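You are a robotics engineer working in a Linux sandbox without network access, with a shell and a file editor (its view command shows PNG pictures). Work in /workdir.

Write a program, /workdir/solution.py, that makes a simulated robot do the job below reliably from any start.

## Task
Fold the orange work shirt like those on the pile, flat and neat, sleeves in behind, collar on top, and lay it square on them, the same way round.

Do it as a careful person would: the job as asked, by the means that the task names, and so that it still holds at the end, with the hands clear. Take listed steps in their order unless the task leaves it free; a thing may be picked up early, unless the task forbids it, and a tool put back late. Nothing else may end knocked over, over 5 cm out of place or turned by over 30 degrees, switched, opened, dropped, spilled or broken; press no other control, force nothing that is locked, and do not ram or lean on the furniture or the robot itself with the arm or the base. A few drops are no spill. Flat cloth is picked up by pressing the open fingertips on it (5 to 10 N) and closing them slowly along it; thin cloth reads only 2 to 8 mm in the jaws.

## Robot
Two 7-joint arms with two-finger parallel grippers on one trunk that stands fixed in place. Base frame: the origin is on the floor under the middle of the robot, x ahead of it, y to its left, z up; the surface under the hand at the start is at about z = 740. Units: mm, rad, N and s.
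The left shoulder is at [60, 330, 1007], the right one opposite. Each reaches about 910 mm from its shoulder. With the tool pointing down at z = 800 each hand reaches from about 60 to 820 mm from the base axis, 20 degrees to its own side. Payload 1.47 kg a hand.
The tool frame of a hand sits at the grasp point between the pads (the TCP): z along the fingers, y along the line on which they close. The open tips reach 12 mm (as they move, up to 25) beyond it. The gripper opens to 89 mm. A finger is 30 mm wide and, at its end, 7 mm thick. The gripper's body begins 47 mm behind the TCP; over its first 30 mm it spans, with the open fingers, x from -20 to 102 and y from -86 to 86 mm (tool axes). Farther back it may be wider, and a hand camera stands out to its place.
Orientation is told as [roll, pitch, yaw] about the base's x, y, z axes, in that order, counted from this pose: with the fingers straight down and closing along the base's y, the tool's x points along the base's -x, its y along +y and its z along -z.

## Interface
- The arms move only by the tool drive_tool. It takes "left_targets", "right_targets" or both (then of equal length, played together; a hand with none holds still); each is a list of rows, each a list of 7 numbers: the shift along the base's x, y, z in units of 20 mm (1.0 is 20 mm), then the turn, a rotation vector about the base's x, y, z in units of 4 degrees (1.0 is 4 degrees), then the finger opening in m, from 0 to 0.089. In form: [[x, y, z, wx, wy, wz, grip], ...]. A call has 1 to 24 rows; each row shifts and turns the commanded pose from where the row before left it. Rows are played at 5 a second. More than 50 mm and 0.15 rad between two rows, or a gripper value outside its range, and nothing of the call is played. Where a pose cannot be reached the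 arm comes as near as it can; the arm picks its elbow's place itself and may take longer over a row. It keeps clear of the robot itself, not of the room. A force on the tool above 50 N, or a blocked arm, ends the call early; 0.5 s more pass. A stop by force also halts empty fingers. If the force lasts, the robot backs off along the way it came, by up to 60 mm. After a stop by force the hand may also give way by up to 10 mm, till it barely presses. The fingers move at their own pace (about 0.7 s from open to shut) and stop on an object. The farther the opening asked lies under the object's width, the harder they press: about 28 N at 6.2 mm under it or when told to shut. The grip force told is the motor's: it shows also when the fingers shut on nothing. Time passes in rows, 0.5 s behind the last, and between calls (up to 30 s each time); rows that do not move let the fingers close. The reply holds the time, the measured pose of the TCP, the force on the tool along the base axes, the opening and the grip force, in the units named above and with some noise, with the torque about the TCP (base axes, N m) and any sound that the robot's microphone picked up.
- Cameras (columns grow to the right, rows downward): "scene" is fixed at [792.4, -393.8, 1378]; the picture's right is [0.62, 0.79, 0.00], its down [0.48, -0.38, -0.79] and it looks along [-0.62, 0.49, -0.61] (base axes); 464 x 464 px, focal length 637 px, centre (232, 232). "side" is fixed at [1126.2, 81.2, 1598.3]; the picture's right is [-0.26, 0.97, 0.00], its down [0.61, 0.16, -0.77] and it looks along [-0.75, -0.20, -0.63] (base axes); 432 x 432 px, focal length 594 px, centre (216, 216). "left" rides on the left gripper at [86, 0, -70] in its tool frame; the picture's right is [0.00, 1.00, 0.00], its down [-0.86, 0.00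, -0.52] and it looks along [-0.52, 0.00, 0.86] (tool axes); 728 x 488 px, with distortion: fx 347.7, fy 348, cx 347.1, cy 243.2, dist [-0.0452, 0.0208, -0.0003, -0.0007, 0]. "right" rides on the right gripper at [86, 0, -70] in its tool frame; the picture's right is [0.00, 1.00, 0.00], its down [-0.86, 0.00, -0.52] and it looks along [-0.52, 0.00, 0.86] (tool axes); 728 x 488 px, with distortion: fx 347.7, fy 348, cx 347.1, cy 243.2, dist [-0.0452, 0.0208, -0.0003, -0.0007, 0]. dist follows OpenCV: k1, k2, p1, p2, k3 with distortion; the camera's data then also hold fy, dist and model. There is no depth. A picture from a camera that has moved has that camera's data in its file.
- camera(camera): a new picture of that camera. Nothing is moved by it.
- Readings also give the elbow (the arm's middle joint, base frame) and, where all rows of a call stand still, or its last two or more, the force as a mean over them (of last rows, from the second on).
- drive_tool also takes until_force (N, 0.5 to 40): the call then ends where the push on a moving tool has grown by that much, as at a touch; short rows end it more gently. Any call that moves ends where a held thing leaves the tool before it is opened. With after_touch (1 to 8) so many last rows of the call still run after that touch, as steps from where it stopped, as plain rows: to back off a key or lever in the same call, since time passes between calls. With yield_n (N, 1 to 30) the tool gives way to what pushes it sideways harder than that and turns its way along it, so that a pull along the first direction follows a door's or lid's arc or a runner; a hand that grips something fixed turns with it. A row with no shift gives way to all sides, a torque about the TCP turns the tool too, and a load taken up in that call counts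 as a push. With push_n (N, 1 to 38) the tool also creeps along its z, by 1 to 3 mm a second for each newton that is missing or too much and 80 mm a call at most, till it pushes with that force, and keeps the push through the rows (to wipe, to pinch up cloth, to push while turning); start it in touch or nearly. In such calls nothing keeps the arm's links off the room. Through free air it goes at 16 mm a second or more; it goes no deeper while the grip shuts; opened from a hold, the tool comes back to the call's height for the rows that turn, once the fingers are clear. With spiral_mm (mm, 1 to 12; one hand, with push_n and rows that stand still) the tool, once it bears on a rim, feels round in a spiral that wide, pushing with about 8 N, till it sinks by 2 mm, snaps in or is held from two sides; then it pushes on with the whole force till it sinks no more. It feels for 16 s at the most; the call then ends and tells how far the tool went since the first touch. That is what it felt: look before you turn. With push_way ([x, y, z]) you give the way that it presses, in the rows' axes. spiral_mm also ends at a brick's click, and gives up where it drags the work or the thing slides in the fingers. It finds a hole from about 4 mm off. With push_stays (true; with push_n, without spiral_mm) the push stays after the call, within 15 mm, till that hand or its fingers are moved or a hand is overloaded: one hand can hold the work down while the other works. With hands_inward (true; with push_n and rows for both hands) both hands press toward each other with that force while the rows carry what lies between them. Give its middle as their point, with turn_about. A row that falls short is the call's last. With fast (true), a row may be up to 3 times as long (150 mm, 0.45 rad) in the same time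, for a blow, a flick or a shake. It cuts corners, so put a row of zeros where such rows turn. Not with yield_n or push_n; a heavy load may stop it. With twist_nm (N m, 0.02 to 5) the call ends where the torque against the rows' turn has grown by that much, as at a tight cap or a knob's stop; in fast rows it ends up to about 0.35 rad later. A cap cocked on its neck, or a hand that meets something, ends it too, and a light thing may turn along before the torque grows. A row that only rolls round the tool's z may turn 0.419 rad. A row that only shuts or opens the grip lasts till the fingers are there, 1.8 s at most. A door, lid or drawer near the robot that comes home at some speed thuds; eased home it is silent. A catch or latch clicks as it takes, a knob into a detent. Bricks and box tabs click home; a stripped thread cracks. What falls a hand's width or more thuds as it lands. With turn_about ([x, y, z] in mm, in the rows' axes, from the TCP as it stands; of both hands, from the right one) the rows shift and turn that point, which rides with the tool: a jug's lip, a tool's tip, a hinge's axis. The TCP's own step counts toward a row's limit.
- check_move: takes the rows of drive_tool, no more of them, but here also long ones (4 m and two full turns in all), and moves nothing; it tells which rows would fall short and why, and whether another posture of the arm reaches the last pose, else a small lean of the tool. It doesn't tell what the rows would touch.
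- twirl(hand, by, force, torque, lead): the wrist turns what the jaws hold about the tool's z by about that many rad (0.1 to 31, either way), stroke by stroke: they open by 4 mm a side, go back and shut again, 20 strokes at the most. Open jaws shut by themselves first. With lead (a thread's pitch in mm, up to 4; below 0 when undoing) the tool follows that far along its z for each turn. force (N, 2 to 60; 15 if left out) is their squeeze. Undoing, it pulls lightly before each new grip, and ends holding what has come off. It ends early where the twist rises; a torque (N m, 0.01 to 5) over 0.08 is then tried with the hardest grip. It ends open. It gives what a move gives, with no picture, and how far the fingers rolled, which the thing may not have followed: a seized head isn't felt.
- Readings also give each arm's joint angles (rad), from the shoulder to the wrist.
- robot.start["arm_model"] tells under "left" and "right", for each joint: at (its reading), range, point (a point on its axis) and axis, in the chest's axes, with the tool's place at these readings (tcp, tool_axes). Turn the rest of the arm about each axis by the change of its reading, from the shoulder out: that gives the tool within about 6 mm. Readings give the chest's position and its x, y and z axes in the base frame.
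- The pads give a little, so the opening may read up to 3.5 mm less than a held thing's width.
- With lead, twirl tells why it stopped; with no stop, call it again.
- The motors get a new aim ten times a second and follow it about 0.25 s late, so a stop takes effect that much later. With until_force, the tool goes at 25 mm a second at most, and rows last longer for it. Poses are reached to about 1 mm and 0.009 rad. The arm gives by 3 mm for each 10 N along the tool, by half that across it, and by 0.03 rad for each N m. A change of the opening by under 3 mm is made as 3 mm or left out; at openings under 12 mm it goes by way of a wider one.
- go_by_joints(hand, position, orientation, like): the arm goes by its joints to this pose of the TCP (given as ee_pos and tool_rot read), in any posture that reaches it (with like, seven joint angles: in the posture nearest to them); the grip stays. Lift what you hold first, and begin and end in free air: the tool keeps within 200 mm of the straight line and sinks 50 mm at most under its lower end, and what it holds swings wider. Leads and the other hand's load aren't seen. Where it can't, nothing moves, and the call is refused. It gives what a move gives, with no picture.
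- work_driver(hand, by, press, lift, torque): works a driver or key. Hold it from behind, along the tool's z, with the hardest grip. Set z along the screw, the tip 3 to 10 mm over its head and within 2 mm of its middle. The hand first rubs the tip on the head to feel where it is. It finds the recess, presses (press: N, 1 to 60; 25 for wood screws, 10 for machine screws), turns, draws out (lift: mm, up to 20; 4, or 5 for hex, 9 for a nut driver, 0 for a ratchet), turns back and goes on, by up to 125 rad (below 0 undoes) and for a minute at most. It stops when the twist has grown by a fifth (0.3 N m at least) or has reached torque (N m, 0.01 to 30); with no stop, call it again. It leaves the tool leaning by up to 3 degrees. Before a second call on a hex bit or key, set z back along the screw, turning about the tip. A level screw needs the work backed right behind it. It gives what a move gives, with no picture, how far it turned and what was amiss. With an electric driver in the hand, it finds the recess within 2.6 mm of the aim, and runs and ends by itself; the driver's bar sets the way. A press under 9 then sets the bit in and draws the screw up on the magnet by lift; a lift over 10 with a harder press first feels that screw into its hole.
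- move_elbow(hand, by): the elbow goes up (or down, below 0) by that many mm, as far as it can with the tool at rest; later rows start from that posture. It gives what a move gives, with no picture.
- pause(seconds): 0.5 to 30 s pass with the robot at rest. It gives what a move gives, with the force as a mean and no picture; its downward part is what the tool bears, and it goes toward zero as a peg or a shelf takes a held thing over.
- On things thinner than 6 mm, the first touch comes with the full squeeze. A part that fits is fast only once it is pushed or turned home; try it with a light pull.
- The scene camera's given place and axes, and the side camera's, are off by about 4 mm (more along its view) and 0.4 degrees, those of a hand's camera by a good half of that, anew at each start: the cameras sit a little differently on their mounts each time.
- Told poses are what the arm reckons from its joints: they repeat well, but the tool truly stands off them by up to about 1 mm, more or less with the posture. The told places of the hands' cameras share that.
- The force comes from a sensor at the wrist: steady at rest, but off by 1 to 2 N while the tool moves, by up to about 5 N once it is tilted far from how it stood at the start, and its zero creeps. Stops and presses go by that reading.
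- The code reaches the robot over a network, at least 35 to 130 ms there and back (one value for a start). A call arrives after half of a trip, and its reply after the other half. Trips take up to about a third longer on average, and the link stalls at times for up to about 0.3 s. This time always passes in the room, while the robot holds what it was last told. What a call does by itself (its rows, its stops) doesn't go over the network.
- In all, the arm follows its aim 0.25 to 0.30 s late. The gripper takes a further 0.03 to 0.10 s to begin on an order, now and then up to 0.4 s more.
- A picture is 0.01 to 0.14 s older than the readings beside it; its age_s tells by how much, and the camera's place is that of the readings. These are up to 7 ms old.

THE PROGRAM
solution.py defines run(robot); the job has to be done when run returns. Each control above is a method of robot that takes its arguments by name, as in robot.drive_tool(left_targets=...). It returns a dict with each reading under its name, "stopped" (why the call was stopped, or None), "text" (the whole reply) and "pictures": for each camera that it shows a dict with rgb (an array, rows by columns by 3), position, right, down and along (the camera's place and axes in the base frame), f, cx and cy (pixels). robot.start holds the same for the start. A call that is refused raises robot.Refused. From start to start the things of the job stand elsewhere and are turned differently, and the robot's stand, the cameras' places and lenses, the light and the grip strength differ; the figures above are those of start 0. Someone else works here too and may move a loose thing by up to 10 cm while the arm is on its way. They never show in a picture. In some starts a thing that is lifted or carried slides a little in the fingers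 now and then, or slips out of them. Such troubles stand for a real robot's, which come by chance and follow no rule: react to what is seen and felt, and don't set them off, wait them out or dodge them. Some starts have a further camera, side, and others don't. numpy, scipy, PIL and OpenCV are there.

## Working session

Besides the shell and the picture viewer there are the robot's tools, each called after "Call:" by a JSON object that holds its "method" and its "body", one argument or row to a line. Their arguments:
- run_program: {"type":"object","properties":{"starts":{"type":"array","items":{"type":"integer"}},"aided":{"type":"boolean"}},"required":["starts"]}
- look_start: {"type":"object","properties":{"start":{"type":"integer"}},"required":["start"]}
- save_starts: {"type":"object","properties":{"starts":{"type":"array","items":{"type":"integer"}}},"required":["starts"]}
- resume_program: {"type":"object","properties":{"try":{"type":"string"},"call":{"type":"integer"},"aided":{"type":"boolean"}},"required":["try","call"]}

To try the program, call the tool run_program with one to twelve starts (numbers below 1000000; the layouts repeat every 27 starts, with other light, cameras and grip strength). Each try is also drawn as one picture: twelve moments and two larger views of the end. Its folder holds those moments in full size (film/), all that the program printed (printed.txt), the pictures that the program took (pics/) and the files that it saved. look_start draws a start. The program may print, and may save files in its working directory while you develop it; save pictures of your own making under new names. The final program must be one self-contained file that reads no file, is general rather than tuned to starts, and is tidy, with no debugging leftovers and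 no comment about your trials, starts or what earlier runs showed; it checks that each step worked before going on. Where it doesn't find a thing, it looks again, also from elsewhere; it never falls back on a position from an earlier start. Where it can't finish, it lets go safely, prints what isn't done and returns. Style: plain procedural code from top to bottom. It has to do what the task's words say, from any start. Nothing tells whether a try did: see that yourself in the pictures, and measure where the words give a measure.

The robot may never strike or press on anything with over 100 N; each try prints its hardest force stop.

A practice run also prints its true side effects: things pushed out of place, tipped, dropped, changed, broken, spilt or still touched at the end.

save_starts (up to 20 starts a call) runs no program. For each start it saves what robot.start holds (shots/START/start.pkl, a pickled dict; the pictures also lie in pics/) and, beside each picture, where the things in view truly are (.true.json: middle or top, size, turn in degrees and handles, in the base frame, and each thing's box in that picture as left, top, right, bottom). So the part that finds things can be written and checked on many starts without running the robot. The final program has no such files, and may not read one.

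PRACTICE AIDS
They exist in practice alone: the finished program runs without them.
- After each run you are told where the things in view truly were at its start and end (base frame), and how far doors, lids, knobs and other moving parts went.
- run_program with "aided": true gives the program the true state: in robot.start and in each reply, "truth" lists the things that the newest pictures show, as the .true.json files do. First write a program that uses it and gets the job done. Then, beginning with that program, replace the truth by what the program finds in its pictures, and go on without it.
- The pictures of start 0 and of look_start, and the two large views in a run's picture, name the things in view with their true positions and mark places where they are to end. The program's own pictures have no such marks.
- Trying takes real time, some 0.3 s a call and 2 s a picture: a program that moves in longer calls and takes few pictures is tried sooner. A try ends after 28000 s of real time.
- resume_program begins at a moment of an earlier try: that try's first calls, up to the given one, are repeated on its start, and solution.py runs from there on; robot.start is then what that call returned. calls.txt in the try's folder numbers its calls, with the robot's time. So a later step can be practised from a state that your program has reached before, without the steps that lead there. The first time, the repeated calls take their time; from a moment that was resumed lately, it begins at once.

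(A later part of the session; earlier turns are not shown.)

```bash
cd /workdir; mkdir -p dev; cat > dev/geo.py <<'E'
import numpy as np, cv2
def project(cam,P):
    P=np.asarray(P,float)
    d=P-np.asarray(cam['position'])
    x=d@np.asarray(cam['right']); y=d@np.asarray(cam['down']); z=d@np.asarray(cam['along'])
    zz=np.maximum(z,1e-3)
    a=x/zz;b=y/zz
    ok=(z>1)
    if 'dist' in cam:
        k1,k2,p1,p2,k3=cam['dist']; r2=a*a+b*b
        ok&=r2<2.2
        g=1+k1*r2+k2*r2*r2+k3*r2**3
        a,b=a*g+2*p1*a*b+p2*(r2+2*a*a), b*g+p1*(r2+2*b*b)+2*p2*a*b
    u=cam['f']*a+cam['cx']; v=cam.get('fy',cam['f'])*b+cam['cy']
    return np.where(ok,u,-1e4),np.where(ok,v,-1e4)
def ortho(cam,z=742,x0=0,x1=1100,y0=-900,y1=700,res=2.0):
    xs=np.arange(x1,x0,-res); ys=np.arange(y1,y0,-res)
    X,Y=np.meshgrid(xs,ys,indexing='ij')
    u,v=project(cam,np.stack([X,Y,np.full_like(X,z)],-1))
    return cv2.remap(cam['rgb'],u.astype(np.float32),v.astype(np.float32),cv2.INTER_LINEAR)
E
cat > /tmp/sheet.py <<'E'
import sys; sys.path.insert(0,'dev')
import pickle,json,glob,numpy as np,cv2
from geo import *
for g in range(2):
  rows=[]
  for s in range(g*6,g*6+6):
    d=pickle.load(open(f'shots/{s}/start.pkl','rb'))
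    rows.append(np.hstack([cv2.resize(d['pictures'][c]['rgb'],(int(d['pictures'][c]['rgb'].shape[1]*300/d['pictures'][c]['rgb'].shape[0]),300)) for c in ['scene','side','left','right']]))
  w=max(r.shape[1] for r in rows)
  cv2.imwrite(f'/tmp/sheet{g}.png',np.vstack([np.pad(r,((0,0),(0,w-r.shape[1]),(0,0))) for r in rows])[...,::-1])
for s in range(30):
    d=pickle.load(open(f'shots/{s}/start.pkl','rb'))
    print(s,[(c,p['rgb'].shape[:2],p['position'].round().tolist() if c in('scene','side') else '',p['f']) for c,p in d['pictures'].items()], d['arm_model']['left']['point'][0])
E
python3 /tmp/sheet.py
```

```text
0 [('scene', (464, 464), [792.0, -394.0, 1378.0], 637.4), ('right', (488, 728), '', 347.7), ('left', (488, 728), '', 347.7), ('side', (432, 432), [1126.0, 81.0, 1598.0], 593.5)] [60.0, 330.0, 0.0]
1 [('scene', (464, 464), [910.0, -116.0, 1336.0], 511.3), ('right', (488, 728), '', 347.7), ('left', (488, 728), '', 347.7), ('side', (432, 432), [119.0, -726.0, 1337.0], 593.5)] [60.0, 330.0, 0.0]
2 [('scene', (464, 464), [689.0, -366.0, 1442.0], 637.4), ('right', (488, 728), '', 347.7), ('left', (488, 728), '', 347.7), ('side', (432, 432), [677.0, 388.0, 1291.0], 593.5)] [60.0, 330.0, 0.0]
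3 [('scene', (464, 464), [774.0, 199.0, 1430.0], 637.1), ('right', (488, 728), '', 347.7), ('left', (488, 728), '', 347.7), ('side', (432, 432), [13.0, 457.0, 1430.0], 593.5)] [60.0, 330.0, 0.0]
4 [('scene', (464, 464), [722.0, 67.0, 1476.0], 585.0), ('right', (488, 728), '', 347.7), ('left', (488, 728), '', 347.7), ('side', (432, 432), [839.0, -578.0, 1745.0], 593.5)] [60.0, 330.0, 0.0]
5 [('scene', (464, 464), [745.0, 325.0, 1422.0], 637.4), ('right', (488, 728), '', 347.7), ('left', (488, 728), '', 347.7), ('side', (432, 432), [1099.0, -106.0, 1659.0], 593.5)] [60.0, 330.0, 0.0]
6 [('scene', (464, 464), [840.0, -30.0, 1365.0], 637.4), ('right', (488, 728), '', 347.7), ('left', (488, 728), '', 347.7), ('side', (432, 432), [260.0, -504.0, 1365.0], 593.5)] [60.0, 330.0, 0.0]
7 [('scene', (464, 464), [923.0, -179.0, 1276.0], 551.7), ('right', (488, 728), '', 347.7), ('left', (488, 728), '', 347.7), ('side', (432, 432), [77.0, -373.0, 1485.0], 593.5)] [60.0, 330.0, 0.0]
8 [('scene', (464, 464), [912.0, -230.0, 1330.0], 637.4), ('right', (488, 728), '', 347.7), ('left', (488, 728), '', 347.7), ('side', (432, 432), [436.0, 560.0, 1330.0], 593.5)] [60.0, 330.0, 0.0]
9 [('scene', (464, 464), [664.0, -517.0, 1491.0], 637.4), ('right', (488, 728), '', 347.7), ('left', (488, 728), '', 347.7), ('side', (432, 432), [506.0, 320.0, 1426.0], 593.5)] [60.0, 330.0, 0.0]
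10 [('scene', (464, 464), [822.0, 269.0, 1341.0], 637.4), ('right', (488, 728), '', 347.7), ('left', (488, 728), '', 347.7), ('side', (432, 432), [818.0, -354.0, 1302.0], 593.5)] [60.0, 330.0, 0.0]
11 [('scene', (464, 464), [991.0, -202.0, 1741.0], 637.4), ('right', (488, 728), '', 347.7), ('left', (488, 728), '', 347.7), ('side', (432, 432), [100.0, -344.0, 1468.0], 593.5)] [60.0, 330.0, 0.0]
12 [('scene', (464, 464), [945.0, 266.0, 1352.0], 637.4), ('right', (488, 728), '', 347.7), ('left', (488, 728), '', 347.7), ('side', (432, 432), [155.0, 349.0, 1466.0], 593.5)] [60.0, 330.0, 0.0]
13 [('scene', (464, 464), [618.0, 376.0, 1488.0], 637.4), ('right', (488, 728), '', 347.7), ('left', (488, 728), '', 347.7), ('side', (432, 432), [924.0, -116.0, 1770.0], 593.5)] [60.0, 330.0, 0.0]
14 [('scene', (464, 464), [741.0, -259.0, 1454.0], 596.9), ('right', (488, 728), '', 347.7), ('left', (488, 728), '', 347.7), ('side', (432, 432), [866.0, 572.0, 1431.0], 593.5)] [60.0, 330.0, 0.0]
15 [('scene', (464, 464), [760.0, 256.0, 1378.0], 637.4), ('right', (488, 728), '', 347.7), ('left', (488, 728), '', 347.7), ('side', (432, 432), [352.0, -476.0, 1378.0], 593.5)] [60.0, 330.0, 0.0]
16 [('scene', (464, 464), [1053.0, 224.0, 1657.0], 637.4), ('right', (488, 728), '', 347.7), ('left', (488, 728), '', 347.7), ('side', (432, 432), [678.0, -381.0, 1412.0], 593.5)] [60.0, 330.0, 0.0]
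17 [('scene', (464, 464), [1065.0, -88.0, 1672.0], 637.4), ('right', (488, 728), '', 347.7), ('left', (488, 728), '', 347.7), ('side', (432, 432), [967.0, 511.0, 1560.0], 593.5)] [60.0, 330.0, 0.0]
18 [('scene', (464, 464), [852.0, -8.0, 1476.0], 499.3), ('right', (488, 728), '', 347.7), ('left', (488, 728), '', 347.7), ('side', (432, 432), [1120.0, 547.0, 1598.0], 593.5)] [60.0, 330.0, 0.0]
19 [('scene', (464, 464), [-30.0, -334.0, 1466.0], 637.4), ('right', (488, 728), '', 347.7), ('left', (488, 728), '', 347.7), ('side', (432, 432), [740.0, 108.0, 1466.0], 593.5)] [60.0, 330.0, 0.0]
20 [('scene', (464, 464), [907.0, -211.0, 1293.0], 637.4), ('right', (488, 728), '', 347.7), ('left', (488, 728), '', 347.7), ('side', (432, 432), [1102.0, 372.0, 1480.0], 593.5)] [60.0, 330.0, 0.0]
21 [('scene', (464, 464), [903.0, 100.0, 1341.0], 603.7), ('right', (488, 728), '', 347.7), ('left', (488, 728), '', 347.7), ('side', (432, 432), [675.0, -480.0, 1341.0], 593.5)] [60.0, 330.0, 0.0]
22 [('scene', (464, 464), [968.0, 111.0, 1711.0], 637.4), ('right', (488, 728), '', 347.7), ('left', (488, 728), '', 347.7), ('side', (432, 432), [65.0, -420.0, 1448.0], 593.5)] [60.0, 330.0, 0.0]
23 [('scene', (464, 464), [76.0, -486.0, 1416.0], 637.4), ('right', (488, 728), '', 347.7), ('left', (488, 728), '', 347.7), ('side', (432, 432), [928.0, -647.0, 1664.0], 593.5)] [60.0, 330.0, 0.0]
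24 [('scene', (464, 464), [911.0, -102.0, 1298.0], 582.2), ('right', (488, 728), '', 347.7), ('left', (488, 728), '', 347.7), ('side', (432, 432), [967.0, -684.0, 1568.0], 593.5)] [60.0, 330.0, 0.0]
25 [('scene', (464, 464), [1102.0, -140.0, 1686.0], 637.4), ('right', (488, 728), '', 347.7), ('left', (488, 728), '', 347.7), ('side', (432, 432), [97.0, -641.0, 1348.0], 592.9)] [60.0, 330.0, 0.0]
26 [('scene', (464, 464), [858.0, -141.0, 1389.0], 595.8), ('right', (488, 728), '', 347.7), ('left', (488, 728), '', 347.7), ('side', (432, 432), [929.0, 650.0, 1593.0], 593.5)] [60.0, 330.0, 0.0]
27 [('scene', (464, 464), [833.0, -214.0, 1467.0], 488.3), ('right', (488, 728), '', 347.7), ('left', (488, 728), '', 347.7), ('side', (432, 432), [59.0, -605.0, 1468.0], 528.5)] [60.0, 330.0, 0.0]
28 [('scene', (464, 464), [822.0, 1.0, 1422.0], 478.1), ('right', (488, 728), '', 347.7), ('left', (488, 728), '', 347.7), ('side', (432, 432), [685.0, -597.0, 1390.0], 593.5)] [60.0, 330.0, 0.0]
29 [('scene', (464, 464), [831.0, -331.0, 1371.0], 615.3), ('right', (488, 728), '', 347.7), ('left', (488, 728), '', 347.7), ('side', (432, 432), [553.0, 460.0, 1298.0], 593.5)] [60.0, 330.0, 0.0]
```

View /tmp/sheet0.png

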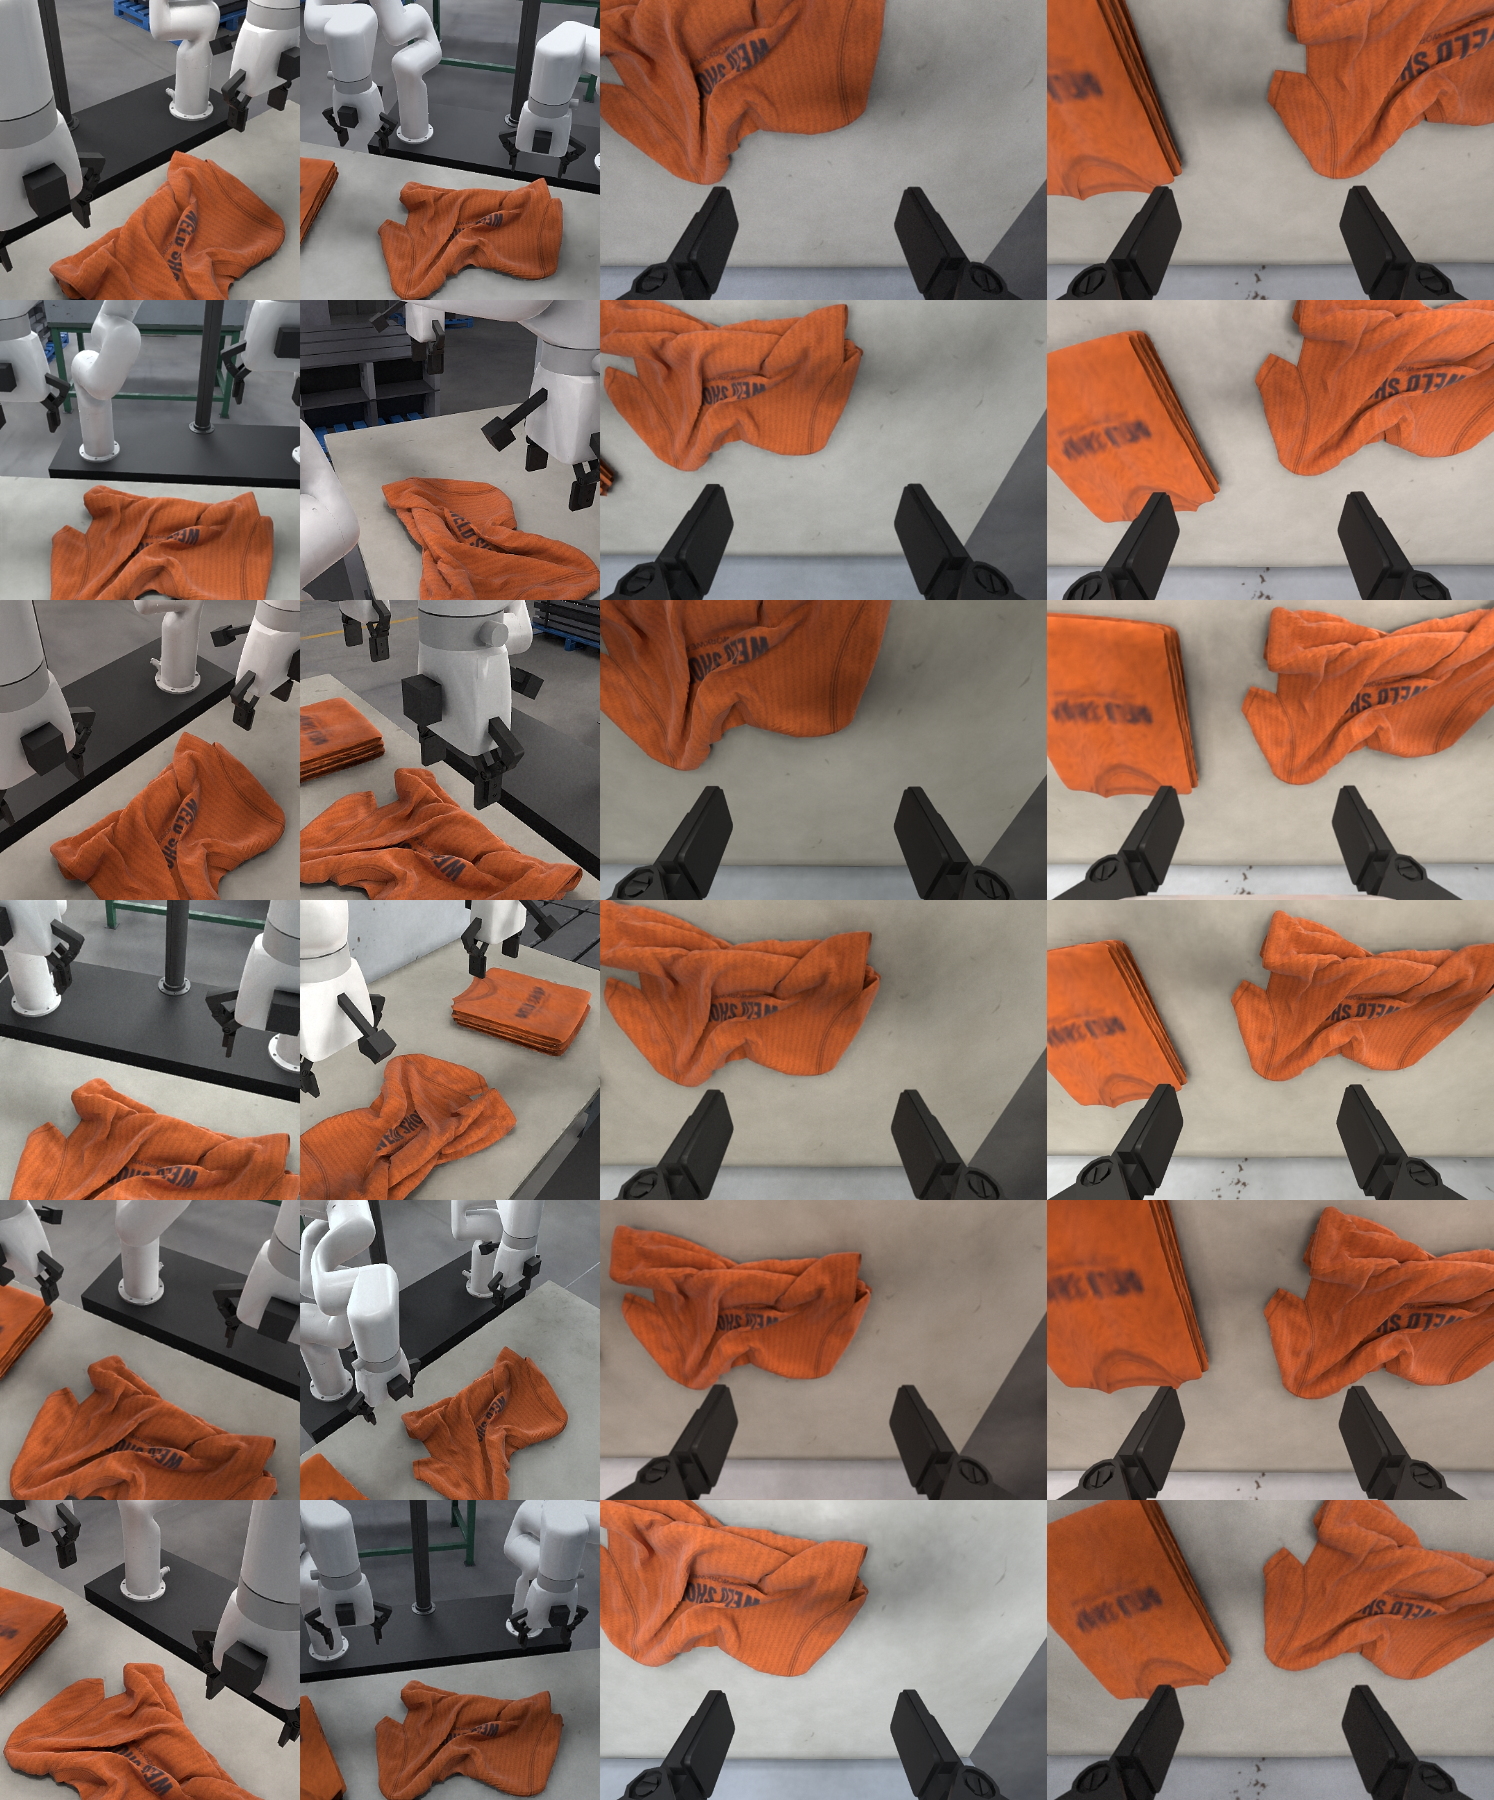

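```bash
cd /workdir; cat > /tmp/o.py <<'E'
import sys; sys.path.insert(0,'dev')
import pickle,json,glob,numpy as np,cv2
from geo import *
rows=[]
for s in [1,3,18,23]:
    d=pickle.load(open(f'shots/{s}/start.pkl','rb'))
    ims=[]
    for c in ['left','right','side']:
        im=ortho(d['pictures'][c],x0=-100,x1=1200,y0=-1100,y1=900,res=3.5)
        for x in range(0,1200,200):
            r=int((1200-x)/3.5); cv2.line(im,(0,r),(im.shape[1],r),(0,255,0),1); cv2.putText(im,str(x),(0,r),0,.4,(255,255,0))
        for y in range(-1000,900,200):
            r=int((900-y)/3.5); cv2.line(im,(r,0),(r,im.shape[0]),(0,255,0),1); cv2.putText(im,str(y),(r,12),0,.4,(255,255,0))
        ims.append(im)
    rows.append(np.hstack(ims))
cv2.imwrite('/tmp/o.png',np.vstack(rows)[...,::-1])
E
python3 /tmp/o.py
```

```text
(no output)
```

View /tmp/o.png

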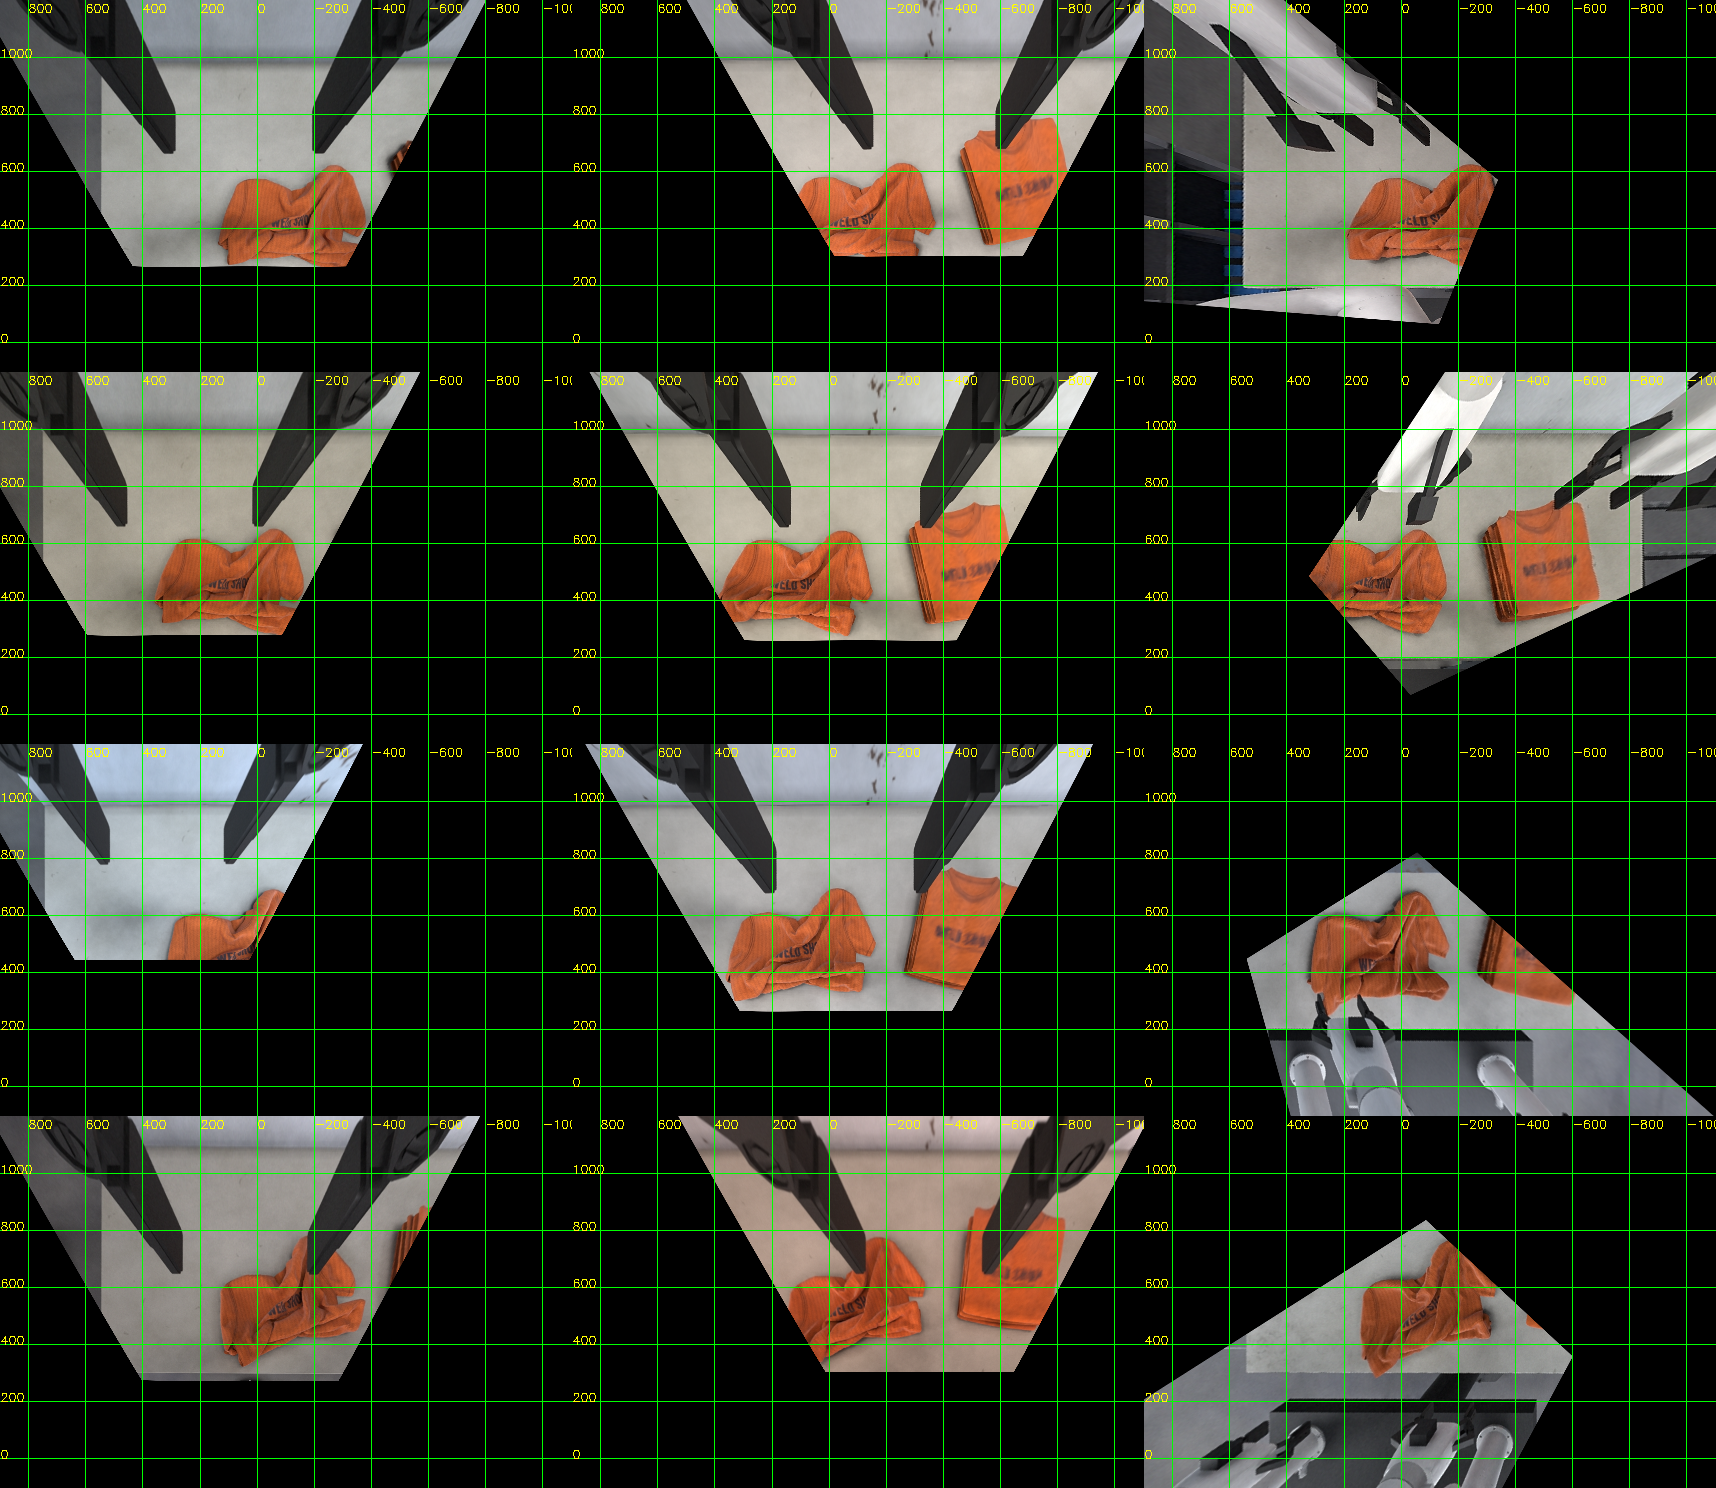

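```bash
cd /workdir; cat > dev/lib0.py <<'E'
import time, pickle
import numpy as np, cv2
from scipy.spatial.transform import Rotation as Rot, Slerp

HANDS=('left','right')
class S: pass
def rpy(r=0,p=0,y=0): return Rot.from_euler('xyz',[r,p,y],degrees=True)
def note(r):
    S.r=r
    return r
def pose(h):
    return np.array(S.r[h+'_ee_pos'],float), Rot.from_euler('xyz',S.r[h+'_tool_rot'])
def init(robot):
    S.robot=robot; S.r=robot.start
    S.grip={h:(0.089 if robot.start[h+'_width']>80 else 0.0 if robot.start[h+'_grip_force']>5 else robot.start[h+'_width']/1000) for h in HANDS}
    S.n=0
def brief(tag=''):
    r=S.r
    print(tag,'t=%.1f'%r['time_s'],'stop',r['stopped'],*[(h[0],r[h+'_ee_pos'],np.degrees(r[h+'_tool_rot']).round(0).tolist(),'F',r[h+'_force'],'w',r[h+'_width'],r[h+'_grip_force']) for h in HANDS])
def play(paths,**kw):
    """paths: hand -> list of (pos, rot, grip)"""
    n=len(next(iter(paths.values())))
    i=0
    while i<n:
        a={}
        m=min(24,n-i)
        for h,P in paths.items():
            p,R=pose(h) if i==0 else P[i-1][:2]
            rows=[]
            for q,Q,g in P[i:i+m]:
                rows.append([*((q-p)/20),*np.degrees((Q*R.inv()).as_rotvec())/4,g]); p,R=q,Q
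                S.grip[h]=g
            a[h+'_targets']=[[float(v) for v in r] for r in rows]
        note(S.robot.drive_tool(**a,**kw))
        if S.r['stopped']: print('STOPPED',S.r['stopped']); break
        i+=m
    return S.r
def move(step=45,turn=8,hold=0,**kw):
    tg={h:kw.pop(h) for h in HANDS if h in kw}
    n=1
    T={}
    for h,t in tg.items():
        p,R=pose(h)
        q=np.array(t[0],float) if t[0] is not None else p
        Q=t[1] if len(t)>1 and t[1] is not None else R
        g=t[2] if len(t)>2 else S.grip[h]
        T[h]=(p,R,q,Q,g)
        n=max(n,int(np.ceil(np.linalg.norm(q-p)/step)),int(np.ceil(np.degrees((Q*R.inv()).magnitude())/turn)))
    paths={}
    for h,(p,R,q,Q,g) in T.items():
        w=(Q*R.inv()).as_rotvec()
        paths[h]=[(p+(q-p)*min(k,n)/n,Rot.from_rotvec(w*min(k,n)/n)*R,g) for k in range(1,n+1+hold)]
    return play(paths,**kw)
def snap(*cams,tag=''):
    out=[]
    for c in cams:
        r=S.robot.camera(camera=c)
        out.append(r['pictures'][c])
        if 'truth' in r:
            T=r['truth']; T=T if isinstance(T,list) else T.get('things',T)
            for t in T:
                if t['name']=='orange work shirt': print('  truth',tag,c,t)
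    return out
def truth(r=None):
    T=(r or S.robot.start)['truth']; T=T if isinstance(T,list) else T.get('things',T)
    return T
E
cat > dev/e1.py <<'E'
def run(robot):
    init(robot)
    print(robot.start['truth'])
    t0=time.time()
    move(left=([380,200,1250],rpy(0,25,0)),right=([380,-300,1250],rpy(0,25,0)))
    brief('look'); print(S.r['text']); print(S.r.keys(), S.r['pictures'].keys())
    snap('left','right')
    print('real',time.time()-t0)
    sh=[t for t in truth() if t['name']=='orange work shirt'][0]
    c=np.array(sh['corners']); c=c[c[:,2]<750]; c=c[np.argsort(-c[:,1])]
    L=c[0]+[-22,-35,0]; R=c[1]+[-35,10,0]
    print(L,R)
    move(left=([*L[:2],800],rpy(0,0,0),0.05),right=([*R[:2],800],rpy(0,0,0),0.05))
    brief('above')
    snap('left','right')
    for h,P in (('left',L),('right',R)):
        move(**{h:([*P[:2],745],None)},until_force=5,step=5)
        brief('touch'); print(S.r['text'])
        p,Q=pose(h)
        play({h:[(p,Q,g) for g in [0.05,0.05,.04,.03,.02,.01,0,0,0]]},push_n=7)
        brief('pinch'); print(S.r['text'])
    snap('left','right','scene')
    move(left=([*L[:2],900],None),right=([*R[:2],900],None),step=30)
    brief('up')
    snap('left','right','scene','side')
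    move(left=([550,230,1200],rpy(0,-45,0)),right=([550,-170,1200],rpy(0,-45,0)),step=40)
    brief('up')
    snap('left','right','scene','side')
    move(left=([600,230,1520],rpy(0,-90,0)),right=([600,-170,1520],rpy(0,-90,0)),step=40)
    brief('up')
    snap('left','right','scene','side')
    print('real',time.time()-t0)
E
cat dev/lib0.py dev/e1.py > solution.py
```

```text
(no output)
```

Call:
{"method": "run_program", "body": {
  "starts": [17],
  "aided": true
}}

```text
start 17: the program ran to its end; ended at 25 s after 28 calls; force stops 0; side effects: wear tee is still touched; picture: runs/004_start17/film.png
truly, at the start (base frame, mm): orange work shirt middle [488.0, 48.0, 759.0], its own corners (two of the hem, then the upper outer ends) [[419.0, 288.0, 742.0], [396.0, -158.0, 745.0], [567.0, -135.0, 741.0], [516.0, 246.0, 741.0]], the middle of its top edge [594.0, 22.0, 742.0], 37% lying open; folded orange work shirt middle [473.0, -483.0, 789.0], turned -75.0 degrees; folded orange work shirt middle [479.0, -478.0, 769.0], turned -74.0 degrees; folded orange work shirt middle [476.0, -482.0, 749.0], turned -77.0 degrees
truly, at the end (base frame, mm): orange work shirt middle [626.0, 37.0, 1291.0], its own corners (two of the hem, then the upper outer ends) [[609.0, 270.0, 931.0], [608.0, -188.0, 938.0], [638.0, -147.0, 1429.0], [667.0, 263.0, 1406.0]], the middle of its top edge [641.0, 52.0, 1580.0], 8% lying open
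[621.0, 235.0, 1047.0]], 'lies_open': 0.3, 'neck': [628.0, 50.0, 1203.0]}
  truth  scene {'name': 'orange work shirt', 'centre': [530.0, 41.0, 975.0], 'corners': [[623.0, 242.0, 1033.0], [430.0, 287.0, 744.0], [394.0, -158.0, 754.0], [578.0, -229.0, 1048.0]], 'top_z': 1229.0, 'own_corners': [[430.0, 287.0, 744.0], [403.0, -167.0, 748.0], [556.0, -147.0, 1105.0], [622.0, 234.0, 1048.0]], 'lies_open': 0.3, 'neck': [629.0, 50.0, 1202.0]}
  truth  side {'name': 'orange work shirt', 'centre': [530.0, 40.0, 975.0], 'corners': [[625.0, 242.0, 1034.0], [430.0, 287.0, 744.0], [394.0, -158.0, 754.0], [576.0, -229.0, 1048.0]], 'top_z': 1228.0, 'own_corners': [[430.0, 287.0, 744.0], [403.0, -167.0, 748.0], [556.0, -147.0, 1105.0], [623.0, 234.0, 1049.0]], 'lies_open': 0.29, 'neck': [629.0, 50.0, 1199.0]}
up t=24.6 stop None ('l', [598.5, 229.0, 1521.0], [-58.0, -90.0, 58.0], 'F', [0.2, -3.7, -0.7], 'w', 4.0, 24.5) ('r', [598.8, -167.1, 1519.0], [-35.0, -90.0, 36.0], 'F', [-0.5, 4.9, -1.4], 'w', 4.0, 25.1)
  truth  left {'name': 'orange work shirt', 'centre': [625.0, 37.0, 1291.0], 'corners': [[664.0, -227.0, 1369.0], [688.0, 266.0, 1375.0], [586.0, 260.0, 980.0], [592.0, -181.0, 940.0]], 'top_z': 1598.0, 'own_corners': [[604.0, 271.0, 931.0], [603.0, -190.0, 939.0], [637.0, -147.0, 1429.0], [662.0, 273.0, 1407.0]], 'lies_open': 0.09, 'neck': [646.0, 52.0, 1578.0]}
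  truth  right {'name': 'orange work shirt', 'centre': [625.0, 37.0, 1291.0], 'corners': [[664.0, -225.0, 1368.0], [683.0, 269.0, 1377.0], [588.0, 259.0, 980.0], [595.0, -182.0, 940.0]], 'top_z': 1599.0, 'own_corners': [[606.0, 269.0, 931.0], [605.0, -191.0, 939.0], [638.0, -147.0, 1429.0], [664.0, 271.0, 1407.0]], 'lies_open': 0.09, 'neck': [645.0, 52.0, 1578.0]}
  truth  scene {'name': 'orange work shirt', 'centre': [625.0, 37.0, 1291.0], 'corners': [[663.0, -225.0, 1368.0], [684.0, 264.0, 1376.0], [589.0, 259.0, 980.0], [609.0, -194.0, 1357.0]], 'top_z': 1599.0, 'own_corners': [[608.0, 268.0, 930.0], [607.0, -190.0, 939.0], [638.0, -148.0, 1429.0], [666.0, 268.0, 1407.0]], 'lies_open': 0.08, 'neck': [643.0, 52.0, 1579.0]}
  truth  side {'name': 'orange work shirt', 'centre': [626.0, 37.0, 1291.0], 'corners': [[664.0, -226.0, 1368.0], [678.0, 266.0, 1378.0], [590.0, 260.0, 980.0], [609.0, -194.0, 1357.0]], 'top_z': 1600.0, 'own_corners': [[608.0, 269.0, 931.0], [608.0, -189.0, 938.0], [638.0, -147.0, 1429.0], [667.0, 265.0, 1406.0]], 'lies_open': 0.08, 'neck': [641.0, 52.0, 1580.0]}
real 294.9227304458618
```

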